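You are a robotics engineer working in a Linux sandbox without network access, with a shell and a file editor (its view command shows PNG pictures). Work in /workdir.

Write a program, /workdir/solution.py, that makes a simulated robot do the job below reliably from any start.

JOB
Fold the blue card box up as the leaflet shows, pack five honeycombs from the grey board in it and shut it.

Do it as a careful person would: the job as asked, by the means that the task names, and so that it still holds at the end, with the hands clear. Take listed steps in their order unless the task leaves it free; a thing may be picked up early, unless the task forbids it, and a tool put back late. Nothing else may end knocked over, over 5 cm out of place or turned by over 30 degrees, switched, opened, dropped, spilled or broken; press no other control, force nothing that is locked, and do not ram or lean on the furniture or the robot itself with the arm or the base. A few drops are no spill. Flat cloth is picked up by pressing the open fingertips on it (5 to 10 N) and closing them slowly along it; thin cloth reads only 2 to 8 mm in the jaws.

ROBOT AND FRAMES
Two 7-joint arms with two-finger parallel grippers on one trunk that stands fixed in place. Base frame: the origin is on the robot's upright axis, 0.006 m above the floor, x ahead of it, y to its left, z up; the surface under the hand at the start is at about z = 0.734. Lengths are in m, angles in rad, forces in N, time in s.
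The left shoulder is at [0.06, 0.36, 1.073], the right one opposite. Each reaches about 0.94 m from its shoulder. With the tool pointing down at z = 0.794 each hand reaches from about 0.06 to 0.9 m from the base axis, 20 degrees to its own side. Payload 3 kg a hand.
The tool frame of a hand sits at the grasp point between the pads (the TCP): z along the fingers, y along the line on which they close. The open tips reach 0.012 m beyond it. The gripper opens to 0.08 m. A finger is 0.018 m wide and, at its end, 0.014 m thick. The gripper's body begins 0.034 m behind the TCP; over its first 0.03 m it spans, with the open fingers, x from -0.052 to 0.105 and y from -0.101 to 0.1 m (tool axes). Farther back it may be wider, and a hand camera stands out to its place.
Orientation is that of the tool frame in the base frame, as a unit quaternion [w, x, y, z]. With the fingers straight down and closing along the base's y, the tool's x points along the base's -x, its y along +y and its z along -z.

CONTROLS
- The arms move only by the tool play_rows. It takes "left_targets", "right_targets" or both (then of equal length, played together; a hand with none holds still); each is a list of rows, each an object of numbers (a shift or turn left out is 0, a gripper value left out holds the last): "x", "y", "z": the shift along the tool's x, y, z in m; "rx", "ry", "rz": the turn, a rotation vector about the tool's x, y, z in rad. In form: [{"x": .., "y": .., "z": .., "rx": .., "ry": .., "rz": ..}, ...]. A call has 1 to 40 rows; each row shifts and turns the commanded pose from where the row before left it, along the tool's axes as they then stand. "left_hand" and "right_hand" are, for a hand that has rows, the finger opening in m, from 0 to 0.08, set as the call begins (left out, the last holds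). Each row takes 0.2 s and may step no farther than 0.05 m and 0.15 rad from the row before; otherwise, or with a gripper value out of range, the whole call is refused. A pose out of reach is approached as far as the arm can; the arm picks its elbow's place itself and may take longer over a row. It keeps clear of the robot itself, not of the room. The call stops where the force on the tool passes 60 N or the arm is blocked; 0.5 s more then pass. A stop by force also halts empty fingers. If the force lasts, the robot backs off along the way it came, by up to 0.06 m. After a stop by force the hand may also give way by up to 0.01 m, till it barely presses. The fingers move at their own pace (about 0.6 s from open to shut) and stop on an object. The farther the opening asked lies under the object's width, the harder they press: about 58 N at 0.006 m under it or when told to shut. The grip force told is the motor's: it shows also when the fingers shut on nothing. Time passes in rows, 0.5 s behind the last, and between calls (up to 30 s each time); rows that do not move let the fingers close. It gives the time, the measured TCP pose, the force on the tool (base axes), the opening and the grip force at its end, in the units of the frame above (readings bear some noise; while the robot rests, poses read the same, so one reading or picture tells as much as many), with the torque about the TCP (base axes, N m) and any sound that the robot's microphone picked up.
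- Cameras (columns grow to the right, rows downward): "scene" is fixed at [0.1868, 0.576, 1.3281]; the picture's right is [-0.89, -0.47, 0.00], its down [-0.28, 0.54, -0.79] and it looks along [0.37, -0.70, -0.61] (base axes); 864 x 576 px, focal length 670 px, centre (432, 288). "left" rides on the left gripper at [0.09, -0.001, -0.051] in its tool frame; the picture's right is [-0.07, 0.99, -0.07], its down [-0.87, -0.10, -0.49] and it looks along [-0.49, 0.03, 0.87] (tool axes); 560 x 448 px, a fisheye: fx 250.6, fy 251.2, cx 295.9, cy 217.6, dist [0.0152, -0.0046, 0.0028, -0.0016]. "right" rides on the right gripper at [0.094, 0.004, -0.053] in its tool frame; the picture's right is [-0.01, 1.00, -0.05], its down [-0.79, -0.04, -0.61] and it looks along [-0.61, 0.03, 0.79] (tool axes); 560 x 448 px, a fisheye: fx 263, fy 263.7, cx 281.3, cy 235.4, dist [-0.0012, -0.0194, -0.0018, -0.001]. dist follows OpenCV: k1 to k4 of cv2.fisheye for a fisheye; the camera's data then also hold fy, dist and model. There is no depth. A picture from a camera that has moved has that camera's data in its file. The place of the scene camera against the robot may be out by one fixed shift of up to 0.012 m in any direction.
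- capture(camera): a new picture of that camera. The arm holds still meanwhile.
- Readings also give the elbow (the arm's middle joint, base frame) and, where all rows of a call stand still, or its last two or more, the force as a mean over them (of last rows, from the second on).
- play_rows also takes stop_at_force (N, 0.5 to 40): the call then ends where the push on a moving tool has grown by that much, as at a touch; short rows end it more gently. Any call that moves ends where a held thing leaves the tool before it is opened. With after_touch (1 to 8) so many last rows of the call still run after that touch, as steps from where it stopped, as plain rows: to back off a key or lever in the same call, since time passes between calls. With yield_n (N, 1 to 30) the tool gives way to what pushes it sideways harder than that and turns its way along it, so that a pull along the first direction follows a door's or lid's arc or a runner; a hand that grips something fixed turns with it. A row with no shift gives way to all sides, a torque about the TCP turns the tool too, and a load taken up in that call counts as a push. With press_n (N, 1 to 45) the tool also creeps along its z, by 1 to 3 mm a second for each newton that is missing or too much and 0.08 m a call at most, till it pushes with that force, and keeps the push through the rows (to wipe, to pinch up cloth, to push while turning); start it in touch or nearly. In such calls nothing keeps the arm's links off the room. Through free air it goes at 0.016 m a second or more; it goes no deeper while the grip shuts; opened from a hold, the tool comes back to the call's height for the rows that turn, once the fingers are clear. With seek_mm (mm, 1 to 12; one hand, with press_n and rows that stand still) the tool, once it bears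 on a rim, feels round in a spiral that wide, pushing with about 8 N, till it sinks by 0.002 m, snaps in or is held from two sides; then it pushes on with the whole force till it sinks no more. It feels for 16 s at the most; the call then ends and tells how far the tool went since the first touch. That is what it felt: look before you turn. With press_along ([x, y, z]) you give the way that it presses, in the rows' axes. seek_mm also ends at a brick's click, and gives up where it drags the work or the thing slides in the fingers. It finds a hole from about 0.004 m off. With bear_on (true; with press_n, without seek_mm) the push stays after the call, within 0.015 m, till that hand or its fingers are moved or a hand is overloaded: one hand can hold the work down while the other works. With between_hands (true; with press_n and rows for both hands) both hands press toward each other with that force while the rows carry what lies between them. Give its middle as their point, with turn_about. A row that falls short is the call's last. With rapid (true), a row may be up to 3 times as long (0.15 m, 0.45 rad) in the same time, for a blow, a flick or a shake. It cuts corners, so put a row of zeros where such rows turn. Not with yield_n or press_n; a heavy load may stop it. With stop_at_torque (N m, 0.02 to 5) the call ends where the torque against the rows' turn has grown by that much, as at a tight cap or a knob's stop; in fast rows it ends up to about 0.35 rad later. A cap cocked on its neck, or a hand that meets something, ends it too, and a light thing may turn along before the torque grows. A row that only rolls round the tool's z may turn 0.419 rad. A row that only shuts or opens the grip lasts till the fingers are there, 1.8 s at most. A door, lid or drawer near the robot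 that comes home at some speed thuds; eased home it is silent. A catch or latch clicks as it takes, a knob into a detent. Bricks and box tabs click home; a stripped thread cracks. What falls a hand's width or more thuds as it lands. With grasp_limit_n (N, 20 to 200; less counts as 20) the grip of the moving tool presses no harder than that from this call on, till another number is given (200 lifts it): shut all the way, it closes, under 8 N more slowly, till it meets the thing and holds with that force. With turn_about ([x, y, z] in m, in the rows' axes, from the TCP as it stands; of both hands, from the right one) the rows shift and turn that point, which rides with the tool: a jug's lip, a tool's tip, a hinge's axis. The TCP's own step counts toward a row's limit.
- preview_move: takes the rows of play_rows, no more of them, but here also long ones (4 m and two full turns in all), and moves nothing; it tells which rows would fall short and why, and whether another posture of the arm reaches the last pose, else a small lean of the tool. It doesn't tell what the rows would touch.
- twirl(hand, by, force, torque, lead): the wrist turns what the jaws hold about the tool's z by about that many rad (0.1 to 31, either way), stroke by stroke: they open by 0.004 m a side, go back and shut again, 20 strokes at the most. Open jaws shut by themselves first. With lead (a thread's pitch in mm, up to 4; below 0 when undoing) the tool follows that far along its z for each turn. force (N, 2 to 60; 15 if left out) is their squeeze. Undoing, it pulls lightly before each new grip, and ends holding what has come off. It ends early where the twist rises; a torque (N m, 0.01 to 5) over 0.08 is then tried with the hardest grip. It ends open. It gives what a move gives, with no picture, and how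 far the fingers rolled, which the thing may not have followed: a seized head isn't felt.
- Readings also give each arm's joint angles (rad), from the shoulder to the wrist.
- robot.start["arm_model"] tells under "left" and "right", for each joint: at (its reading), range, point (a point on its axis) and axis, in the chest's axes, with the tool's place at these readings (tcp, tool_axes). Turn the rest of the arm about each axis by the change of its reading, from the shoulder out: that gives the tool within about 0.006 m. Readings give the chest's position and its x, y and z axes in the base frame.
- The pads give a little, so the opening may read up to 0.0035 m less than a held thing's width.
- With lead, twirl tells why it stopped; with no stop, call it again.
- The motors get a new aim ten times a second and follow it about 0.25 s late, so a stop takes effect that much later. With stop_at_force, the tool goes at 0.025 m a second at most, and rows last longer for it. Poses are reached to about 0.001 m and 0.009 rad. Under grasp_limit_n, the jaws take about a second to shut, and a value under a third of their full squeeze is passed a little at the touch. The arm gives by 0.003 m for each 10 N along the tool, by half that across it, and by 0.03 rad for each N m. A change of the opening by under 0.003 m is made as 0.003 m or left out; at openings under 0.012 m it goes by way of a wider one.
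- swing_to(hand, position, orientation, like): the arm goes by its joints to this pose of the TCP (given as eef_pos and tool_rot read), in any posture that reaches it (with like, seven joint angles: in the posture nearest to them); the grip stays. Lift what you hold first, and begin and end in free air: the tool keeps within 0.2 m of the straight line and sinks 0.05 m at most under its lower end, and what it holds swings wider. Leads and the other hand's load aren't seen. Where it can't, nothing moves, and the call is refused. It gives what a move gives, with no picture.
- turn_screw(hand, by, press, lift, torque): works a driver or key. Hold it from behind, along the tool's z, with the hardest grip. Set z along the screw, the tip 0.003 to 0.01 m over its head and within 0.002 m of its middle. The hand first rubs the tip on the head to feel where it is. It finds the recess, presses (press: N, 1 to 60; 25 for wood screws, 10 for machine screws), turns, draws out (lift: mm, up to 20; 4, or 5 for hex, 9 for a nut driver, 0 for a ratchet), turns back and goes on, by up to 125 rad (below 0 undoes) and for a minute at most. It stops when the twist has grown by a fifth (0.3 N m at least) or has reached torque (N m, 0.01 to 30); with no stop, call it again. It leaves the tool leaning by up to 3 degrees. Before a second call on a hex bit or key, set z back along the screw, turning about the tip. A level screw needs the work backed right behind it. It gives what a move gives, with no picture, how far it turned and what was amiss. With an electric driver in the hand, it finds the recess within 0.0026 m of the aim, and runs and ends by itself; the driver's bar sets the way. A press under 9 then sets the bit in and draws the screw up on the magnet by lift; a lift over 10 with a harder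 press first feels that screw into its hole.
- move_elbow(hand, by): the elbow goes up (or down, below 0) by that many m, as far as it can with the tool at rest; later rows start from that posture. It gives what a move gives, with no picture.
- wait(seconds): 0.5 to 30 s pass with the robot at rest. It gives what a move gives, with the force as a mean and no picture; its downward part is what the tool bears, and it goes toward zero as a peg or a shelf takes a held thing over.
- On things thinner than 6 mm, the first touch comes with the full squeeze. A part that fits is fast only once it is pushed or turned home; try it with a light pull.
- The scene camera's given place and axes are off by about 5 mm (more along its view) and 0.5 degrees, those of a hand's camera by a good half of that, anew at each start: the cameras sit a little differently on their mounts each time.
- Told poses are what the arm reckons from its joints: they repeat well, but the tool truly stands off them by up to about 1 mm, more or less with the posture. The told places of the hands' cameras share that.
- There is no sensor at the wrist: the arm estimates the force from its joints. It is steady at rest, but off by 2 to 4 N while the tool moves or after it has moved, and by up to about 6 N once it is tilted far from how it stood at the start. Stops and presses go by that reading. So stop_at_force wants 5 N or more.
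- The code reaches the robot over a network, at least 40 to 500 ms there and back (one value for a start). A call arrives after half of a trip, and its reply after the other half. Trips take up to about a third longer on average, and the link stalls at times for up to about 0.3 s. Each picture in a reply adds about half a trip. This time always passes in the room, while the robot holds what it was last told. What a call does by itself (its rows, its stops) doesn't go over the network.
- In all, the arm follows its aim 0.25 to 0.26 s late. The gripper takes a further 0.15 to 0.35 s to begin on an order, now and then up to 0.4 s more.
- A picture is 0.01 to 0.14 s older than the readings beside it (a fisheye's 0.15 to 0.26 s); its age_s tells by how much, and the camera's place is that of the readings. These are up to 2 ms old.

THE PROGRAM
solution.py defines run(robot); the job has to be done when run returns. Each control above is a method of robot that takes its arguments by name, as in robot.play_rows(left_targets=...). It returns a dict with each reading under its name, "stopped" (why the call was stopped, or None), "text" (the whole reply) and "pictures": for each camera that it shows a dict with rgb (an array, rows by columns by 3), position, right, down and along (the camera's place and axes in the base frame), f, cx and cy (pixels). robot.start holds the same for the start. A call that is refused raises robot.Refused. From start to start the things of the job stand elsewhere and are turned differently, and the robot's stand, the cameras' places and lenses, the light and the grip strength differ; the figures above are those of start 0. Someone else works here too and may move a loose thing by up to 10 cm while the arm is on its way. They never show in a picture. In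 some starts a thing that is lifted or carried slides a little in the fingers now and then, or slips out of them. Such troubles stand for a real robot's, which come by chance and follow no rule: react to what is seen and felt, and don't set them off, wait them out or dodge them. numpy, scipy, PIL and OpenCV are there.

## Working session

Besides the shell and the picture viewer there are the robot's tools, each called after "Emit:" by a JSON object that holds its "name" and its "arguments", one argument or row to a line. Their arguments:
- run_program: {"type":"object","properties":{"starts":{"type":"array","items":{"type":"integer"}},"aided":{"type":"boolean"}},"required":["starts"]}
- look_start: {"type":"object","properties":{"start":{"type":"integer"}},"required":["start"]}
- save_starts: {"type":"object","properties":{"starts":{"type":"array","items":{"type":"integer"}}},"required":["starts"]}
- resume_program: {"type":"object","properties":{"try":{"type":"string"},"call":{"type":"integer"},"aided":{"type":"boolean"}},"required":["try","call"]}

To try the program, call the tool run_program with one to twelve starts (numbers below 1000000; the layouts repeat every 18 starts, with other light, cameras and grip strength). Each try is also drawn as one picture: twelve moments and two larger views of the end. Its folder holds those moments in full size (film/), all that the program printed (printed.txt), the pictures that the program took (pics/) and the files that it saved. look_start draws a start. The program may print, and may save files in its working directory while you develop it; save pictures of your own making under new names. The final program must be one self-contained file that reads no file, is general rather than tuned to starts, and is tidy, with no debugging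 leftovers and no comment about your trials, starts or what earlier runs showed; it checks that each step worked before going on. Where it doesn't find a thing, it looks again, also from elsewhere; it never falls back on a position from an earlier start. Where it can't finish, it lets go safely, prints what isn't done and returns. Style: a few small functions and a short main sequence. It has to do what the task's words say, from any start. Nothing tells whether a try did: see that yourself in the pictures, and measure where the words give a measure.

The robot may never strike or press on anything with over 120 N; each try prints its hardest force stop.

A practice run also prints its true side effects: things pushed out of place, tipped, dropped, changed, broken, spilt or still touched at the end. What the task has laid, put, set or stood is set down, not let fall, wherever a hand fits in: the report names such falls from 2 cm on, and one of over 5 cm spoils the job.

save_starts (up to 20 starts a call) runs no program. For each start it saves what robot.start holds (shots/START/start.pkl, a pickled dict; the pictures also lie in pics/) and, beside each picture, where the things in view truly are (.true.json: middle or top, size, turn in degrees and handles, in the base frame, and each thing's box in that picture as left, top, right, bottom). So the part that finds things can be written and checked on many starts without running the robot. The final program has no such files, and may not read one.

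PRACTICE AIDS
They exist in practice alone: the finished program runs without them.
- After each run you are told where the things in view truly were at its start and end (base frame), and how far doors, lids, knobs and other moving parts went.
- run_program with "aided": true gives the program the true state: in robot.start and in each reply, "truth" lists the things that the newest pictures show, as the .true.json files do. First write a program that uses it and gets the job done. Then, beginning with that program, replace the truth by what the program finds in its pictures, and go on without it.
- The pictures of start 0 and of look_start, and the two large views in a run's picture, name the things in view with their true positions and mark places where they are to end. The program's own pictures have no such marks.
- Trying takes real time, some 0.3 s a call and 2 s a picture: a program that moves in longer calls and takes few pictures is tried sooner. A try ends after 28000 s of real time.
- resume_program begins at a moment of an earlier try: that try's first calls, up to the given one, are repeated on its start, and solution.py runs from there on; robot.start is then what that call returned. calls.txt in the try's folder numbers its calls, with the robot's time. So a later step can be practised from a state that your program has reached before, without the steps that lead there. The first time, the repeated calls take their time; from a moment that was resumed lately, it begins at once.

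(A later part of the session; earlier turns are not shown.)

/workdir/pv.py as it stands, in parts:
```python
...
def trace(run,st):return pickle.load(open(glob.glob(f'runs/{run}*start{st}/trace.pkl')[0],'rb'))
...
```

```bash
cd /workdir && cat src/d_fold.py src/e_pack.py src/f_main.py; cat ed.py; cat pv.py
```

```text
# ---------------------------------------------------------------- folding

def feel_edge(bot, hand, edge, out, width=0):
    """Set a fingertip on the table against the card's edge; return the offset from its pose."""
    outside = pose(9 * out) @ edge
    bot.move(hand, [pose(90 * Z) @ outside, pose(45 * Z) @ outside], width=width)
    bot.ease(hand, pose(8 * Z) @ outside, limit=8)
    offset = bot.touch(hand) * Z
    if offset[2] > 2.2:
        raise Stuck("the finger came down on the card, not beside it")
    bot.move(hand, [pose(offset) @ outside, pose(offset - 5 * out) @ edge], 3)
    return offset + out * ((bot.tip(hand, 0 * Z) - edge[:3, 3]) @ out)


def crease(bot, hand, name, root, angle, cameras, seconds=7):
    """Lift a panel by its edge and bend it to an angle; it springs back by about 40 %."""
    away, outline = PANELS[name][2:]
    out, root, first = heading(away), np.r_[root, 0.0], int(bot.folds.get(name, 0))
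    depth = max((outline - root[:2]) @ out[:2])
    flank = np.array([0, 14 * np.sign(heading(cameras[0] + 90) @ out), 12])
    pusher = flank if cameras[0] == cameras[1] else np.array(HEEL)

    def arc(a, bite=4.5):
        share, radius = np.interp(a, [65, 105], [0, 1]), depth - np.interp(a, [50, 85], [bite, 9])
        return tool(root + radius * heading(a) @ [out, Z, Z], np.interp(share, [0, 1], cameras),
                    np.interp(a, [10, 50], [0, 14]), away, flank + share * (pusher - flank))

    if first < 20:
        first, root = 0, root + feel_edge(bot, hand, arc(0, 0), out)
    else:
        bot.move(hand, [pose(20 * out + z * Z) @ arc(first) for z in (70, 35)], width=0)
        bot.ease(hand, pose(20 * out) @ arc(first), limit=8)
    bot.ease(hand, [arc(a) for a in range(angle, first - 1, -5)][::-1])
    bot.wait(seconds)
    bot.move(hand, [arc(a) for a in range(angle, 59, -15)] + [pose(15 * out + 50 * Z) @ arc(60)], 12)


def fold_side(bot, hand):
    s = SIGN[hand]
    crease(bot, hand, f"{hand} side", (81.5 * s, -45 * s), 150, (180 + 90 * s, 270 + 90 * s))


def fold_ears(bot, hand):
    """Sweep the two ears at this hand's end of the box in with the pads of the open fingers."""
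    end = -SIGN[hand]
    for s in -end, end:
        def push(u, v, z=11):
            return tool([s * (u - 38), end * v, z], 90 * end, 10, point=HEEL)

        bot.move(hand, [push(122, 105, 95), push(122, 105, 60)], width=76)
        bot.ease(hand, push(122, 105), limit=8)
        sweep = [push(*[84, 73.3] + 46 * heading(90 + a)[:2]) for a in range(-30, 91, 10)]
        bot.ease(hand, sweep + [push(38, 45)] * 15, limit=25)
        bot.move(hand, [push(38, 100), push(38, 105, 70)], 15)


def fold_back_ears(bot):
    """These must end clear of the back wall's crease, so each is also squeezed toward its side."""
    fold_ears(bot, LEFT)
    for s in 1, -1:
        def astride(u, v, z=10):
            return tool([s * u, v, z], 90, 10, point=HEEL)

        bot.move(LEFT, [astride(78, 105, 70), astride(78, 105, 30)], width=42)
        bot.ease(LEFT, [astride(78, 105), astride(78, 42)], limit=20)
        bot.move(LEFT, [astride(74, 42)] * 35, 1, width=20)
        bot.play({LEFT: astride(74, 95)}, 8, 25)
        bot.move(LEFT, [astride(74, 95), astride(74, 100, 70)], 15)


def fold_front(bot):
    """Raise the front wall, and roll its top and the inner wall over the ears."""
    flank, pad = (0, -30.5, 12), (0, -16.5, 12)

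    def hand(v, z, lean, point, tilt=10):
        return pose([15, v, z] + offset, turn([0, 1, 0], tilt) @ tool(Z, 0, lean, 270)[:3, :3], point)

    def lift(a, bite=0):
        v, z, _ = heading(a) * (np.interp(a, [0, 15, 65, 92], [91.5, 92, 91, 84]) - bite)
        share = np.interp(a, [5, 50], [0, 1])
        return hand(-76.5 - v, z, 20 * share, flank, 10 * share)

    def roll(a):
        v, z, _ = heading(a) * np.interp(a, [0, 90], [43, 36])
        return hand(v - 73, z + 48, 20, flank)

    offset = 0 * Z
    offset = feel_edge(bot, RIGHT, lift(0, -3.3), heading(270), 33)
    bot.move(RIGHT, [lift(0), lift(10), lift(5), lift(3, -9), lift(0, -9), lift(0)], 3)
    bot.ease(RIGHT, [lift(a) for a in range(5, 91, 5)] + [roll(a) for a in range(75, 29, -15)])
    bot.play({RIGHT: [hand(-49, 56, 20, pad), hand(-46, 48, 20, pad)]}, 3, stop_at_force=15)
    for ease in 11, 13, 16:
        tuck = [(-48, 60, 20), (-48 - ease, 60, 20), (-43 - ease, 53, 20), (-38.5 - ease, 45, 20),
                (-46.5, 35, 10), (-48.5, 25, 0), (-48.5, 14, 0)]
        if not bot.play({RIGHT: [hand(*mark, pad) for mark in tuck]}, 3, stop_at_force=25):
            break
    else:
        raise Stuck("the inner wall doesn't pass the ears")
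    bot.ease(RIGHT, hand(-48.5, 9, 0, pad, 0), 3)
    for width, z in (27, 10), (21, 12):
        bot.move(RIGHT, [tool([15, width / 2 - 80.5, z] + offset, 0)] * 2, width=width)
    latch(bot, offset)


def latch(bot, offset):
    """Push the inner wall's foot over the slots and draw it down till its tabs click home."""
    for push in 0, 2, 4:
        def pad(v, z):
            return tool([15, v, z] + offset, 0, point=(0, -10.5, 12))

        for v, z, step in (-77 - push, 18, 1.5), (-77 - push, 4 - push, 0.6), (-62, 8, 2):
            bot.play({RIGHT: pad(v, z)}, step)
        if bot.heard.count("click") > 1:
            break
    bot.move(RIGHT, [pad(-62, 12), pad(-62, 65)], 10)
    bot.move(RIGHT, [tool([15, -66, 65] + offset, 0)] * 4, width=0)
    if bot.touch(RIGHT, 30, 25) - offset[2] > 50:
        raise Stuck("the inner wall's tabs aren't in their slots")


def fold_wing(bot, side):
    crease(bot, LEFT, f"{side} wing", (77.2 * SIGN[side], 236), 155, (90, 90))


def tilt_flap(bot):
    """Lift the flap just so far that the lid can be taken by it."""
    crease(bot, LEFT, "flap", (0, 264.5), 65, (180, 180), 2)


def fold_flap(bot):
    crease(bot, LEFT, "flap", (0, 264.5), 155, (180, 90))


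def fold_back(bot, lean, last):
    """Draw the lid up by its flap, which bends the back wall's crease only; let go at angle last."""
    def arc(a, radius=189.5):
        v, z, _ = radius * heading(a)
        return tool([50, 76.5 + v, 1.5 + z], 180, lean + 0.3 * a, 270, (0, 0, 19 - lean / 3))

    over = pose([0, -0.8 * lean, 0]) @ arc(0, 188)
    bot.move(LEFT, [pose(90 * Z) @ over, pose(45 * Z) @ over], width=50 + lean)
    bot.ease(LEFT, over, limit=8)
    bot.move(LEFT, arc(0, 188), 4)
    bot.move(LEFT, [arc(0, 188)] * 5, width=0)
    if not 1 < bot.width(LEFT) < 6:
        raise Stuck("the flap isn't between the fingers")
    bot.move(LEFT, [arc(a) for a in range(2, 87, 4)], 8)
    bot.wait(6 if last else 0.5)
    bot.move(LEFT, [arc(a) for a in range(last, 86, 6)][::-1], 20)
    bot.move(LEFT, [arc(last)] * 4, width=50 + lean)
    bot.move(LEFT, [pose([0, 15 - last / 2, 45]) @ arc(last), tool([0, 200, 230], 180)], 15)


# ---------------------------------------------------------------- packing and shutting

SLOTS = np.array([(0, 2, 0), (-29, 38, 0), (29, 38, 0), (-29, -34, 0), (29, -34, 0)], float)


def peer(bot, spot, height, foot):
    """The honeycombs that the right hand's camera sees from straight above a spot."""
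    eye = (92, 0, -52)
    posts = [tool(spot + height * Z, camera, 15, camera + 180, eye) for camera in range(270, 169, -20)]
    bot.move(RIGHT, max(posts, key=lambda post: min(slack(RIGHT, bot.frame @ post), 25)), 40)
    bot.settle(RIGHT)
    return honeycombs(bot.see(RIGHT)[0], bot.frame, spot, foot)


def best_grasp(bot, comb, others):
    """The room beside the fingers and the camera's heading for the best pair of flats."""
    middle, flat, width = comb
    walls = edges(bot.folds)[0]
    things = [(point, 14) for point in walls[walls[:, 2] > 20]]
    things += [(other, size * 0.58) for other, _, size in others if np.linalg.norm(other - middle) > 15]

    def room(camera):
        return min(max(abs((point - middle) @ heading(camera + 90)) - width / 2 - 14,
                       abs((point - middle) @ heading(camera)) - 9) - size for point, size in things)

    cameras = 170 + (flat + 90 - 170) % 60 + np.array([0, 60, 120])
    return max((min(room(camera), 15) - abs(camera - 250) / 100, camera) for camera in cameras)


def move_comb(bot, comb, others, target):
    """Take a honeycomb by two flats and set it down at the target, if it stays in the fingers."""
    middle, _, width = comb
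    room, camera = best_grasp(bot, comb, others)
    opening = width + 2 * np.clip(room / 2, 3, 7)
    bot.move(RIGHT, [tool(middle + z * Z, camera) for z in (90, 55)], width=opening)
    foot = bot.touch(RIGHT)
    if foot > 25:
        raise Stuck("the fingers came down on something")
    bot.move(RIGHT, tool(middle + (foot + 5) * Z, camera), 5)
    bot.move(RIGHT, [tool(middle + (foot + 5) * Z, camera)] * 7, width=0, grasp_limit_n=20)
    width = bot.width(RIGHT)
    if width < 12:
        raise Stuck("no honeycomb is between the fingers")
    bot.move(RIGHT, [tool(middle + 60 * Z, camera), tool(target + 60 * Z, 270)], 20)
    bot.ease(RIGHT, tool(target + 28 * Z, 270), limit=8)
    bot.touch(RIGHT)
    bot.move(RIGHT, [bot.shifted(RIGHT, 0.5 * Z)] * 4, width=width + 7)
    bot.move(RIGHT, bot.shifted(RIGHT, 60 * Z), 15)


def pack(bot):
    """Fill the five places in the tray, looking anew at the tray and the board each time."""
    for _ in range(12):
        inside = peer(bot, 0 * Z, 190, 3)
        free = [slot for slot in SLOTS if all(np.linalg.norm(c[0] - slot) > 12 for c in inside)]
        if not free:
            return
        board = carry(bot.local(np.eye(4)), bot.table.board)[0] * [1, 1, 0]
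        loose = [comb for comb in peer(bot, board, 230, 18)
                 if np.linalg.norm(SLOTS - comb[0], axis=1).min() > 60]
        if not loose:
            break
        spot = max(loose, key=lambda comb: best_grasp(bot, comb, loose))[0]
        near = peer(bot, spot, 170, 18)
        move_comb(bot, min(near, key=lambda comb: np.linalg.norm(comb[0] - spot)), near, free[0])
    raise Stuck("not all five honeycombs are in the box")


def shut(bot):
    """The left hand rolls the lid over with its palm; the right backs the box, then tucks the flap."""
    def back(v, z, lean):
        return tool([0, v, z], 180, lean, 90, (0, -14, 12))

    def front(v, z):
        return tool([0, v, z], 270, 15, point=HEEL)

    def flap(a):
        return front(*[-54, 104.7] - 28 * heading(a - 3)[:2])

    bot.move(LEFT, [back(340, 200, 5), back(340, 50, 12)], width=0)
    bot.ease(LEFT, back(340, 8, 12), limit=8)
    bot.move(RIGHT, [front(-90, 110), front(-90, 60)], width=0, grasp_limit_n=200)
    bot.ease(RIGHT, [front(-90, 36), front(-79, 36)], limit=8)
    bot.ease(LEFT, [back(305, 8, 12), back(250, 30, 25), back(170, 80, 30), back(110, 85, 30),
                    back(85, 70, 30), back(79, 40, 30), back(79, 39, 21), back(79, 37, 12)], limit=15)
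    bot.move(RIGHT, [front(-125, 36), front(-120, 100)], 15)
    bot.ease(LEFT, back(79, 31, 0), limit=15)
    bot.ease(RIGHT, [pose([0, -10, 0]) @ flap(35), *map(flap, (45, 60, 75, 90))], limit=15)
    if bot.play({LEFT: [back(79, 31, -6), back(79, 31, -12)],
                 RIGHT: [front(-61.5, 63), front(-66, 55)]}, 3, stop_at_force=15):
        raise Stuck("the flap doesn't go in behind the front wall")
    bot.move(RIGHT, [front(-100, 60), front(-160, 100)], 15)
    bot.ease(LEFT, back(84, 31, -20), 2, limit=15)
    bot.move(LEFT, [back(90, 45, -10), back(150, 120, 0)], 15)
    bot.move(RIGHT, [tool([0, -52, 100], 270), tool([0, -52, 75], 270)])
    bot.ease(RIGHT, tool([0, -52, 48], 270), 3, limit=15)
    bot.wait(6)


# ---------------------------------------------------------------- the job

# Stations: where the arms work best, and the points of the box frame that their work needs.
FOR_TRAY = {"ideal": (540, 130, 0, -40), "yaws": range(-50, -29, 5),
            "fingers": [(-160, 45), (160, -45), (0, -190), (0, -225), (-82, -77), (125, -135)],
            "palms": [(-240, 45), (190, 125)],
            "wrists": [(LEFT, -185, 45), (LEFT, 70, 160), (RIGHT, 185, -45), (RIGHT, -70, -160),
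                       (RIGHT, 35, -245)]}
FOR_LID = {"ideal": (535, 80, 0, -10), "yaws": range(-20, 6, 5),
           "fingers": [(-148, 236), (148, 236), (0, 330), (-82, -77)],
           "palms": [(-235, 236), (235, 236), (0, 450)],
           "wrists": [(LEFT, -165, 236), (LEFT, 165, 236), (LEFT, 0, 400), (RIGHT, -18, 88)]}

# Holds: which hand pins the card, how, with how many N and how wide open.
LEFT_ON_FLOOR = LEFT, tool([-40, 44, 3], 135, 11), 33, 38
RIGHT_ON_FLOOR = RIGHT, tool([40, -44, 3], 315, 11), 33, 38
ON_LID = RIGHT, tool([0, 153, 3], 270, 18, 255), 42, 26
IN_TRAY = RIGHT, tool([-38, -42, 3], 270, 4), 30, 20

# Folds: station, hold, the move with its arguments, and the angles that it leaves.
FOLDS = [
    (FOR_TRAY, LEFT_ON_FLOOR, (fold_side, RIGHT), {"right side": 85}),
    (FOR_TRAY, RIGHT_ON_FLOOR, (fold_side, LEFT), {"left side": 85}),
    (FOR_TRAY, RIGHT_ON_FLOOR, (fold_back_ears,), {"left back ear": 90, "right back ear": 90}),
    (FOR_TRAY, LEFT_ON_FLOOR, (fold_ears, RIGHT), {"left front ear": 76, "right front ear": 76}),
    (FOR_TRAY, LEFT_ON_FLOOR, (fold_front,), {"front": 90, "top": 88, "inner": 92}),
    (FOR_LID, ON_LID, (tilt_flap,), {"flap": 35}),
    (FOR_LID, IN_TRAY, (fold_back, -22, 0), {"back": 10, "lid": 3, "flap": 28}),
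    (FOR_LID, ON_LID, (fold_wing, LEFT), {"left wing": 90}),
    (FOR_LID, ON_LID, (fold_wing, RIGHT), {"right wing": 90}),
    (FOR_LID, ON_LID, (fold_flap,), {"flap": 92}),
    (FOR_LID, IN_TRAY, (fold_back, 0, 52), {"back": 38, "lid": 3, "flap": 52})]


def gauge(bot, angles):
    """Read creases' angles from the pictures; where they can't be seen, the given ones count."""
    bot.withdraw()
    views = bot.see("scene", *(hand for hand in HANDS if hand not in bot.holds))
    bot.folds.update(angles)
    for name, angle in angles.items():
        bot.folds[name] = max(range(angle % 3, max(angle, 60) + 1, 3), key=lambda a: sum(
            view.covers(bot.frame, {**bot.folds, name: a}) for view in views) - 8 * abs(a - angle))
    return all(bot.folds[name] > angle - 25 for name, angle in angles.items())


def fold(bot, station, hold, action, angles):
    """Make one fold and check it; try again where it didn't take."""
    for _ in range(3):
        secure(bot, station, hold)
        action[0](bot, *action[1:])
        if gauge(bot, angles):
            return
    raise Stuck("not folded: " + ", ".join(angles))


def run(robot):
    bot = Bot(robot)
    survey(bot)
    secure(bot, FOR_TRAY)
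    calibrate(bot)
    for step in FOLDS:
        fold(bot, *step)
    bot.release()
    pack(bot)
    secure(bot, FOR_LID)
    shut(bot)
    bot.withdraw()
import glob
def sub(a,b):
    fs=[f for f in sorted(glob.glob('/workdir/src/*.py')) if a in open(f).read()]
    assert len(fs)==1 and open(fs[0]).read().count(a)==1,(a[:60],fs)
    s=open(fs[0]).read();open(fs[0],'w').write(s.replace(a,b))
def func(name,new):
    "replace a top-level def/class or a method"
    import re
    for f in sorted(glob.glob('/workdir/src/*.py')):
        s=open(f).read();m=re.search(r'^( *)(def|class) '+name+r'\b.*\n(?:(?:\1 +.*)?\n)*',s,re.M)
        if m:
            old=m.group(0).rstrip('\n');t=s.replace(old,new.strip('\n'));open(f,'w').write(re.sub(r'\n{4,}','\n\n\n',t));return
    raise KeyError(name)
import pickle,cv2,glob,sys,numpy as np
from dv import grid,save,load
import prog as P
np.set_printoptions(precision=1,suppress=True,linewidth=220)
def pics(run,st):
    L=pickle.load(open(glob.glob(f'runs/{run}*start{st}/pics.pkl')[0],'rb'))
    for x in L:x[2]['rgb']=cv2.imdecode(x[2]['rgb'],1)
    return L
def trace(run,st):return pickle.load(open(glob.glob(f'runs/{run}*start{st}/trace.pkl')[0],'rb'))
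def layers(rgb):
    c,_,w=P.colours(rgb);return np.dstack([w*255,np.maximum(-c,0)*150+w*160+np.maximum(c,0)*120,np.maximum(c,0)*255]).astype(np.uint8)
def rs(im,w=320,h=240):return cv2.resize(im,(w,h),interpolation=cv2.INTER_AREA)
def show(run,st,a=0,b=9999):
    old={}
    for r in trace(run,st):
        if a<=r['n']<=b:
            print(r['n'],round(r['t']),r['st'][-1],'S'*r['stop'],*[f"{h[0]} {r['tip'][h]} F{r['F'][h].round().astype(int)} w{r['W'][h]:.0f}" for h in r['hands']],' '.join(f'{k}={v}' for k,v in r['A'].items() if abs(v-old.get(k,0))>1),'e',*r['err'] if r['err'] and np.linalg.norm(r['err'][0])>2 else '')
            old.update({k:v for k,v in r['A'].items() if abs(v-old.get(k,0))>1})
if __name__=='__main__':show(sys.argv[1],*map(int,sys.argv[2:]))
```

```bash
cd /workdir && cat harness.py && ls runs | tail -20 && python pv.py 050 8 134 175
```

```text
# ---- dev harness
import sys,pickle,glob,time,traceback
sys.path.insert(0,'/workdir');import kin
from lib import SH
np.set_printoptions(precision=1,suppress=True,linewidth=200)
OUT=[];TRACE=[];PICS=[]
def say(*a): OUT.append(' '.join(map(str,a)));open('dev.txt','w').write('\n'.join(OUT)+'\n')
class Spy:
    def __init__(s,robot):
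        s.r=robot;s.start=robot.start;s.Refused=robot.Refused;s.n=0;s.T={};s.bot=None;s.low=(999,);s.last=robot.start;s.note(robot.start)
        s.arms={h:kin.Arm(pickle.load(open('/workdir/shots/11/start.pkl','rb')),h) for h in HANDS}
    def note(s,r):
        s.fresh={}
        for t in r.get('truth') or []:
            if t['name'].startswith('blue'):s.T[t['name'][14:]]=s.fresh[t['name'][14:]]=t
    def angles(s,T=None): return {SH[k]:round(t['now']) for k,t in (s.T if T is None else T).items() if 'now' in t}
    def err(s):
        if '' not in s.T:return ''
        t=s.T[''];return s.bot.local(pose(np.array(t['centre'])*1000-1.5*Z))[:3,3],round(float((t['yaw']-s.bot.place[3]+180)%360-180),1)
    def __getattr__(s,name):
        def call(**k):
            r=getattr(s.r,name)(**k);s.n+=1;s.note(r)
            st=[f'{f.name}:{f.lineno}' for f in traceback.extract_stack() if f.name not in('call','play','move','ease','run','fold','<lambda>','wrap','<listcomp>') and 'solution' in f.filename]
            if name=='capture':
                p=dict(r['pictures'][k['camera']]);p['rgb']=cv2.imencode('.png',p['rgb'])[1];PICS.append((s.n,k['camera'],p,s.bot.place.copy(),dict(s.bot.folds),dict(s.bot.mounts),dict(s.T),[t for t in r.get('truth') or [] if t['name']=='honeycomb']));return r
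            s.last=r;c=kin.clearance(s.arms,{h:r[h+'_joint angles'] for h in HANDS});s.low=min(s.low,(*c,s.n))
            ex={k:v for k,v in r.items() if not any(w in k for w in('eef','tool_rot','ft_force','torque','width','gripper_force','joint','elbow','chest','text','truth','pictures','stopped','mean force','still press','so far')) and k!='t'}
            if r['stopped'] and 'as much as was asked' not in r['stopped']:ex['stopped']=r['stopped'][:130]
            if ex:say('  !',s.n,st[-1],str(ex)[:260])
            s.bot.told=r;R=s.bot.frame[:3,:3]
            TRACE.append(dict(n=s.n,t=r['t'],st=st,A=s.angles(s.fresh),err=s.err(),stop=bool(r['stopped']),hands=[h for h in HANDS if h+'_targets' in k],tip={h:s.bot.tip(h) for h in HANDS},F={h:R.T@r[h+'_ft_force'] for h in HANDS},W={h:r[h+'_width']*1000 for h in HANDS},dev={h:R.T@(s.bot.measured(h)-s.bot.aims[h])[:3,3] for h in HANDS},q={h:r[h+'_joint angles'] for h in HANDS},c=c,combs=[(s.bot.local(pose(np.array(t['centre'])*1000))[:3,3],t['yaw']-s.bot.place[3],t['tilt']) for t in r.get('truth') or [] if t['name']=='honeycomb']))
            return r
        return call
def logged(name,fmt):
    f=globals()[name]
    def wrap(*a,**k):
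        try:r=f(*a,**k)
        except Stuck as e:say('  X',name,a[0].robot.n,str(e)[:60]);raise
        m=fmt(r,*a)
        if m:say('  ',name,m)
        return r
    globals()[name]=wrap
for n in 'slide','drag':logged(n,lambda r,b,g:f'{b.robot.n} to {b.place.round()} err {b.robot.err()[0]} {b.robot.err()[1]}')
logged('gauge',lambda r,b,g:'' if max(abs(b.folds[k]-g[k]) for k in g)<10 else f'{r} {b.robot.n} {[b.folds[k] for k in g]}')
logged('secure',lambda r,b,*a:'' if np.abs(b.robot.err()[0][:2]).max()<2.2 else f'{b.robot.n} {b.robot.err()[0]} {b.robot.err()[1]}')
STAGES=[('survey',survey),('slide',lambda b:secure(b,FOR_TRAY)),('calib',calibrate)]+[(list(s[3])[0],lambda b,s=s:fold(b,*s)) for s in FOLDS]+[('pack',lambda b:(b.release(),pack(b))),('shut',lambda b:(secure(b,FOR_LID),shut(b),b.withdraw()))]
def run(robot):
    spy=Spy(robot);bot=spy.bot=Bot(spy)
    if FIRST:
        S=[pickle.load(open(f,'rb')) for f in glob.glob(f'/workdir/runs/{RUN}*/state{FIRST}.pkl')];s=min(S,key=lambda s:abs(s['t']-robot.start['t'])+np.linalg.norm(s['p']-bot.aims[LEFT]))
        bot.place,bot.folds,bot.holds,spy.T,spy.n=s['place'],s['folds'],s['holds'],s['T'],s['n'];bot.mounts.update(s['mounts']);bot.table=Table.__new__(Table);bot.table.__dict__=s['table']
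    try:
        for i,(name,f) in list(enumerate(STAGES))[FIRST:LAST+1]:
            old=spy.angles();spy.low=(999,)
            try:f(bot)
            finally:say(i,name,'call',spy.n,'t',round(spy.last['t']),'err',*spy.err(),' '.join(f'{k}={v}' for k,v in spy.angles().items() if abs(v-old.get(k,0))>1),'clr',*spy.low)
            pickle.dump(dict(t=spy.last['t'],p=bot.aims[LEFT],n=spy.n,place=bot.place,folds=bot.folds,holds=bot.holds,mounts=bot.mounts,T=spy.T,table=bot.table.__dict__),open(f'state{i+1}.pkl','wb'))
    except Exception as e:
        say('FAILED',repr(e)[:75],[f'{f.name}:{f.lineno}' for f in traceback.extract_tb(e.__traceback__)][1:]);print(OUT[-1][:30]);bot.see('scene',*HANDS)
    finally:pickle.dump(TRACE,open('trace.pkl','wb'));pickle.dump(PICS,open('pics.pkl','wb'))
042_start11
043_start11
044_start11
046_start0
046_start11
046_start14
047_start13
047_start3
047_start6
047_start8
048_start13
048_start3
048_start6
048_start8
049_start13
049_start3
049_start8
050_start13
050_start3
050_start8
137 359 feel_edge:550  r [  14.2 -211.6   44.1] F[-1  0  2] w33 LBE=88 LS=81 RBE=90 LFE=76 RS=78 e
138 361 feel_edge:551  r [  13.9 -211.9    6.9] F[0 1 2] w33  e
139 363 touch:354 S r [  13.8 -212.1   -0.2] F[ 1 -1  2] w33  e
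140 365 feel_edge:555  r [  15.1 -199.9   -0.3] F[ -2 -11   3] w31 RFE=76 e
141 369 fold_front:633  r [  15.5 -199.6   -0.4] F[  1 -12   3] w31  e
142 378 fold_front:634  r [ 13.5 -86.2  72. ] F[ 3 -5  2] w32 IW=10 WT=12 FW=94 LS=77 RFE=106 LFE=108 e
143 380 fold_front:634  r [ 13.3 -65.9  58.3] F[ 1 -5  3] w32 WT=42 IW=12 FW=96 RFE=121 LFE=124 e
144 382 fold_front:635 S r [ 13.5 -63.   52.2] F[ 0 -3  5] w32 WT=57 IW=9 LFE=118 e
145 386 fold_front:639 S r [ 13.2 -63.1  47.5] F[ 1 -1  7] w33 WT=65 IW=19 FW=91 RFE=99 LS=84 LFE=102 RS=85 e
146 392 fold_front:639  r [ 15.8 -61.5  14.8] F[-2  3  6] w33 IW=93 FW=88 WT=52 RFE=89 LFE=89 e
147 393 fold_front:643  r [ 17.5 -61.1  10.4] F[4 2 6] w33 LS=86 e
148 394 fold_front:645  r [ 17.6 -64.    9.6] F[3 3 6] w28 IW=103 WT=49 e
149 396 fold_front:645  r [ 16.2 -67.3   9.6] F[1 4 0] w23 IW=110 RS=87 e
150 399 latch:656  r [ 14.9 -82.4  15.8] F[-1 11 -5] w22 FW=91 IW=121 WT=58 LS=88 e [-2.4 -1.9 -0.7] -2.2
151 402 latch:656 S r [ 15.1 -81.8  15.3] F[ 1  5 -1] w21 IW=119 e [-3.1 -2.6 -0.7] -2.2
152 408 latch:656  r [ 15.2 -83.1   6.9] F[-1 10  7] w22 WT=60 e [-2.5 -3.3 -0.7] -2.2
153 410 latch:656  r [ 15.8 -72.6   6. ] F[ 0 -5  1] w20 FW=89 IW=112 WT=54 e [-2.5 -3.3 -0.7] -2.2
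154 413 latch:656  r [ 14.  -85.   15.4] F[-2 14 -5] w22 FW=91 IW=122 WT=58 e [-3.3 -4.  -0.7] -3.2
155 420 latch:656  r [ 15.4 -84.8   4.2] F[-1  8  7] w21 IW=119 WT=60 e [-4.  -4.6 -0.7] -3.2
156 422 latch:656  r [ 15.4 -73.5   5.3] F[ 0 -8  2] w21 FW=89 IW=110 WT=54 e [-4.  -4.6 -0.7] -3.2
157 424 latch:656 S r [ 15.  -74.9   9.2] F[-1  3  0] w21 IW=112 e [-4.  -4.6 -0.7] -3.2
158 427 latch:656  r [ 13.8 -86.7  16.5] F[-3 16 -7] w23 FW=91 IW=122 WT=58 e [-4.8 -5.3 -0.7] -3.2
159 434 latch:656  r [ 15.  -86.4   4.1] F[ 1  9 11] w21 IW=119 WT=60 e [-4.2 -6.  -0.7] -3.2
160 437 latch:656  r [ 15.5 -74.5   5.2] F[  0 -10   0] w22 IW=109 WT=54 LFE=91 e [-4.2 -6.  -0.7] -3.2
161 439 latch:659 S r [ 15.3 -70.7  58.2] F[0 0 0] w20 IW=72 WT=36 RFE=85 FW=55 LFE=86 e [-4.  -4.6 -0.7] -3.2
162 440 latch:659  r [ 15.  -70.8  64.7] F[0 0 0] w20 FW=53 e [-4.  -4.6 -0.7] -3.2
163 441 latch:660  r [ 14.6 -64.1  65.1] F[ 0 -2  2] w0  e [-4.  -4.6 -0.7] -3.2
164 444 touch:354 S r [ 14.8 -58.9  50.5] F[0 0 4] w0 IW=85 WT=34 FW=56 e [-4.  -4.6 -0.7] -3.2
```

View /workdir/start0/pics/000_scene.png

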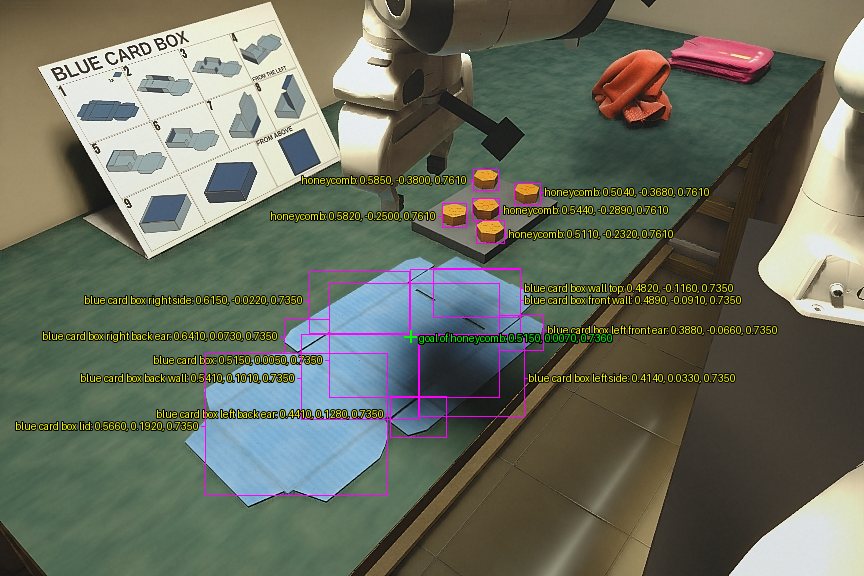

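```bash
cd /workdir && cat > ff.py <<'E'
import sys,pv
for a in sys.argv[1:]:
    run,st=a.split(':');T=pv.trace(run,int(st));print('==',a)
    for r in T:
        if any(s.startswith('fold_front') for s in r['st']) and not any('feel_edge' in s for s in r['st']):
            A=r['A'];print(r['n'],r['st'][-1][-9:],'S' if r['stop'] else ' ',r['tip']['right'][1:],r['F']['right'][1:].round().astype(int),int(r['W']['right']),*[f'{k}={A.get(k)}' for k in('FW','WT','IW','LFE','RFE','LS','RS')])
E
python ff.py 048:3 048:6 049:3 050:13 | cut -c1-130 | awk 'NR<=75'
```

```text
== 048:3
151 sides:584   [-71.5  52.9] [0 1] 50 FW=0 WT=0 IW=0 LFE=75 RFE=None LS=78 RS=73
152 sides:585   [-71.   22.8] [0 1] 50 FW=0 WT=0 IW=0 LFE=68 RFE=76 LS=92 RS=None
153 wait:341   [-71.   22.8] [1 0] 50 FW=0 WT=0 IW=0 LFE=68 RFE=76 LS=92 RS=None
154 sides:587   [-70.7  62.5] [ 0 -1] 50 FW=0 WT=0 IW=0 LFE=68 RFE=None LS=86 RS=73
155 sides:584   [-70.4  51.9] [0 1] 50 FW=0 WT=0 IW=0 LFE=None RFE=76 LS=86 RS=73
156 sides:585   [-70.6  21.1] [ 1 -1] 50 FW=0 WT=0 IW=0 LFE=None RFE=70 LS=86 RS=92
157 wait:341   [-70.6  21.2] [ 1 -1] 50 FW=0 WT=0 IW=0 LFE=None RFE=70 LS=86 RS=92
158 sides:587   [-70.2  61.2] [-1  0] 50 FW=0 WT=0 IW=0 LFE=None RFE=70 LS=86 RS=84
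163 front:609   [-200.1   -0.1] [-9  3] 31 FW=1 WT=1 IW=1 LFE=68 RFE=70 LS=86 RS=None
164 front:610   [-86.4  71.3] [-5  1] 32 FW=94 WT=12 IW=10 LFE=107 RFE=106 LS=77 RS=None
165 front:610   [-65.8  57.7] [-4  2] 32 FW=97 WT=43 IW=12 LFE=122 RFE=125 LS=75 RS=None
166 front:611 S [-62.6  52.7] [-4  3] 32 FW=97 WT=53 IW=10 LFE=122 RFE=123 LS=74 RS=75
167 front:615 S [-63.5  51.7] [-5  6] 32 FW=94 WT=58 IW=10 LFE=113 RFE=113 LS=79 RS=79
168 front:615   [-61.5  14.8] [1 3] 33 FW=91 WT=98 IW=47 LFE=91 RFE=91 LS=91 RS=91
169 front:619   [-61.5  12.6] [2 1] 33 FW=90 WT=98 IW=48 LFE=90 RFE=90 LS=91 RS=91
170 front:621   [-63.5  11.6] [4 0] 27 FW=90 WT=98 IW=55 LFE=90 RFE=90 LS=91 RS=91
171 front:621   [-66.1  11.4] [6 0] 23 FW=89 WT=95 IW=63 LFE=90 RFE=90 LS=91 RS=91
172 front:621   [-70.4  12.9] [2 2] 16 FW=89 WT=76 IW=93 LFE=90 RFE=90 LS=89 RS=88
173 latch:631   [-80.9  11.5] [14 -2] 22 FW=90 WT=70 IW=107 LFE=90 RFE=90 LS=89 RS=88
174 latch:633   [-80.7   4.8] [9 4] 21 FW=90 WT=70 IW=108 LFE=90 RFE=90 LS=89 RS=88
175 latch:635   [-73.1   7.1] [0 0] 20 FW=90 WT=70 IW=108 LFE=90 RFE=90 LS=89 RS=88
176 latch:631   [-82.6  11.4] [15 -3] 22 FW=90 WT=71 IW=109 LFE=90 RFE=90 LS=89 RS=88
177 latch:633   [-82.8   3.2] [11  4] 21 FW=90 WT=79 IW=102 LFE=90 RFE=90 LS=89 RS=89
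178 latch:635   [-73.    6.2] [0 0] 20 FW=90 WT=79 IW=100 LFE=90 RFE=90 LS=89 RS=89
179 latch:631   [-84.1  10.6] [17 -3] 22 FW=90 WT=80 IW=100 LFE=90 RFE=90 LS=89 RS=89
180 latch:633   [-84.    2.6] [9 9] 21 FW=90 WT=80 IW=100 LFE=90 RFE=90 LS=89 RS=89
181 latch:635   [-74.   6.] [0 1] 20 FW=89 WT=80 IW=99 LFE=90 RFE=90 LS=89 RS=89
182 latch:638   [-72.2  61.9] [1 0] 20 FW=89 WT=81 IW=98 LFE=90 RFE=90 LS=89 RS=None
183 latch:639   [-64.6  62.1] [0 0] 0 FW=89 WT=81 IW=98 LFE=90 RFE=90 LS=89 RS=89
184 touch:335 S [-63.1  47.8] [-1  5] 0 FW=90 WT=88 IW=92 LFE=90 RFE=90 LS=89 RS=89
== 048:6
168 sides:584   [-70.3  52.7] [-3  0] 49 FW=0 WT=0 IW=0 LFE=75 RFE=None LS=78 RS=73
169 sides:585   [-69.7  22.9] [-1  0] 50 FW=0 WT=0 IW=0 LFE=71 RFE=74 LS=92 RS=None
170 wait:341   [-69.8  22.9] [-1  1] 50 FW=0 WT=0 IW=0 LFE=71 RFE=74 LS=92 RS=None
171 sides:587   [-70.6  63.1] [0 1] 49 FW=0 WT=0 IW=0 LFE=71 RFE=None LS=84 RS=73
172 sides:584   [-69.6  52.9] [-2  0] 49 FW=0 WT=0 IW=0 LFE=None RFE=74 LS=84 RS=73
173 sides:585   [-69.4  23.5] [-2  1] 50 FW=0 WT=0 IW=0 LFE=None RFE=73 LS=84 RS=92
174 wait:341   [-69.4  23. ] [-3  1] 50 FW=0 WT=0 IW=0 LFE=None RFE=73 LS=84 RS=92
175 sides:587   [-69.6  62.3] [-1  0] 49 FW=0 WT=0 IW=0 LFE=None RFE=73 LS=84 RS=83
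180 front:609   [-199.2    0. ] [-10   3] 30 FW=1 WT=1 IW=1 LFE=71 RFE=73 LS=84 RS=None
181 front:610   [-86.6  72. ] [-4  0] 32 FW=94 WT=12 IW=10 LFE=107 RFE=106 LS=78 RS=None
182 front:610   [-65.9  57.9] [-4  3] 32 FW=96 WT=43 IW=12 LFE=117 RFE=120 LS=76 RS=77
183 front:611 S [-62.3  53.9] [-3  4] 32 FW=95 WT=53 IW=10 LFE=116 RFE=118 LS=76 RS=76
184 front:615 S [-61.9  49.2] [-4  6] 32 FW=92 WT=68 IW=11 LFE=106 RFE=106 LS=84 RS=84
185 front:615   [-61.8  14.4] [2 4] 33 FW=91 WT=98 IW=48 LFE=91 RFE=91 LS=90 RS=90
186 front:619   [-61.8  12.4] [3 1] 33 FW=90 WT=97 IW=50 LFE=90 RFE=90 LS=90 RS=90
187 front:621   [-63.7  12.3] [3 2] 26 FW=90 WT=98 IW=56 LFE=90 RFE=90 LS=90 RS=90
188 front:621   [-66.3  12.4] [5 2] 23 FW=89 WT=96 IW=62 LFE=90 RFE=90 LS=90 RS=90
189 front:621   [-69.8  13. ] [1 4] 18 FW=89 WT=82 IW=84 LFE=90 RFE=90 LS=89 RS=89
190 latch:631   [-81.7  12.4] [11  0] 22 FW=89 WT=70 IW=104 LFE=90 RFE=90 LS=89 RS=89
191 latch:633   [-81.   4.] [6 6] 21 FW=90 WT=70 IW=105 LFE=90 RFE=90 LS=89 RS=89
192 latch:635   [-74.    5.9] [-8  0] 20 FW=89 WT=70 IW=105 LFE=90 RFE=90 LS=88 RS=88
193 latch:631   [-84.6  11.5] [ 7 -2] 21 FW=90 WT=71 IW=109 LFE=90 RFE=90 LS=88 RS=88
194 latch:633   [-84.4   2.9] [ 3 10] 21 FW=90 WT=80 IW=100 LFE=90 RFE=90 LS=89 RS=89
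195 latch:635   [-74.1   4.6] [-6  0] 20 FW=89 WT=80 IW=99 LFE=90 RFE=90 LS=89 RS=89
196 latch:638   [-70.1  62. ] [-1  0] 20 FW=89 WT=81 IW=98 LFE=90 RFE=90 LS=89 RS=89
197 latch:639   [-63.  62.] [-2  0] 0 FW=89 WT=81 IW=98 LFE=90 RFE=90 LS=89 RS=89
198 touch:335 S [-62.   47.6] [-3  6] 0 FW=90 WT=89 IW=90 LFE=90 RFE=90 LS=89 RS=89
== 049:3
153 front:611   [-199.6    0.1] [-13   6] 31 FW=1 WT=1 IW=1 LFE=76 RFE=76 LS=79 RS=None
154 front:612   [-85.8  71.4] [-3  2] 32 FW=94 WT=13 IW=10 LFE=109 RFE=107 LS=78 RS=None
155 front:612   [-64.7  57.9] [-3  2] 32 FW=97 WT=43 IW=12 LFE=124 RFE=125 LS=76 RS=None
156 front:613 S [-62.   53.3] [-2  5] 32 FW=96 WT=54 IW=10 LFE=118 RFE=118 LS=76 RS=None
157 front:617 S [-62.6  48.2] [-2  4] 32 FW=90 WT=74 IW=9 LFE=91 RFE=91 LS=88 RS=None
158 front:617   [-62.2  14.6] [1 3] 33 FW=90 WT=98 IW=49 LFE=90 RFE=90 LS=90 RS=90
159 front:621   [-61.2  10.7] [1 5] 32 FW=90 WT=97 IW=51 LFE=90 RFE=90 LS=90 RS=90
160 front:623   [-63.3  10.5] [3 3] 27 FW=90 WT=96 IW=57 LFE=90 RFE=90 LS=90 RS=90
161 front:623 S [-68.1  12.3] [-3  1] 16 FW=90 WT=75 IW=92 LFE=90 RFE=90 LS=89 RS=89
== 050:13
153 front:633   [-199.3    0. ] [-9  2] 31 FW=1 WT=1 IW=1 LFE=74 RFE=77 LS=80 RS=None
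154 front:634   [-86.3  71.8] [-3  2] 32 FW=93 WT=13 IW=10 LFE=107 RFE=105 LS=79 RS=None
155 front:634   [-65.6  57.8] [-5  4] 32 FW=95 WT=46 IW=12 LFE=118 RFE=120 LS=77 RS=None
156 front:635 S [-63.4  52.8] [-3  7] 32 FW=95 WT=56 IW=10 LFE=116 RFE=116 LS=77 RS=77
157 front:639 S [-63.8  48.1] [-2  9] 32 FW=91 WT=66 IW=19 LFE=101 RFE=98 LS=85 RS=85
```

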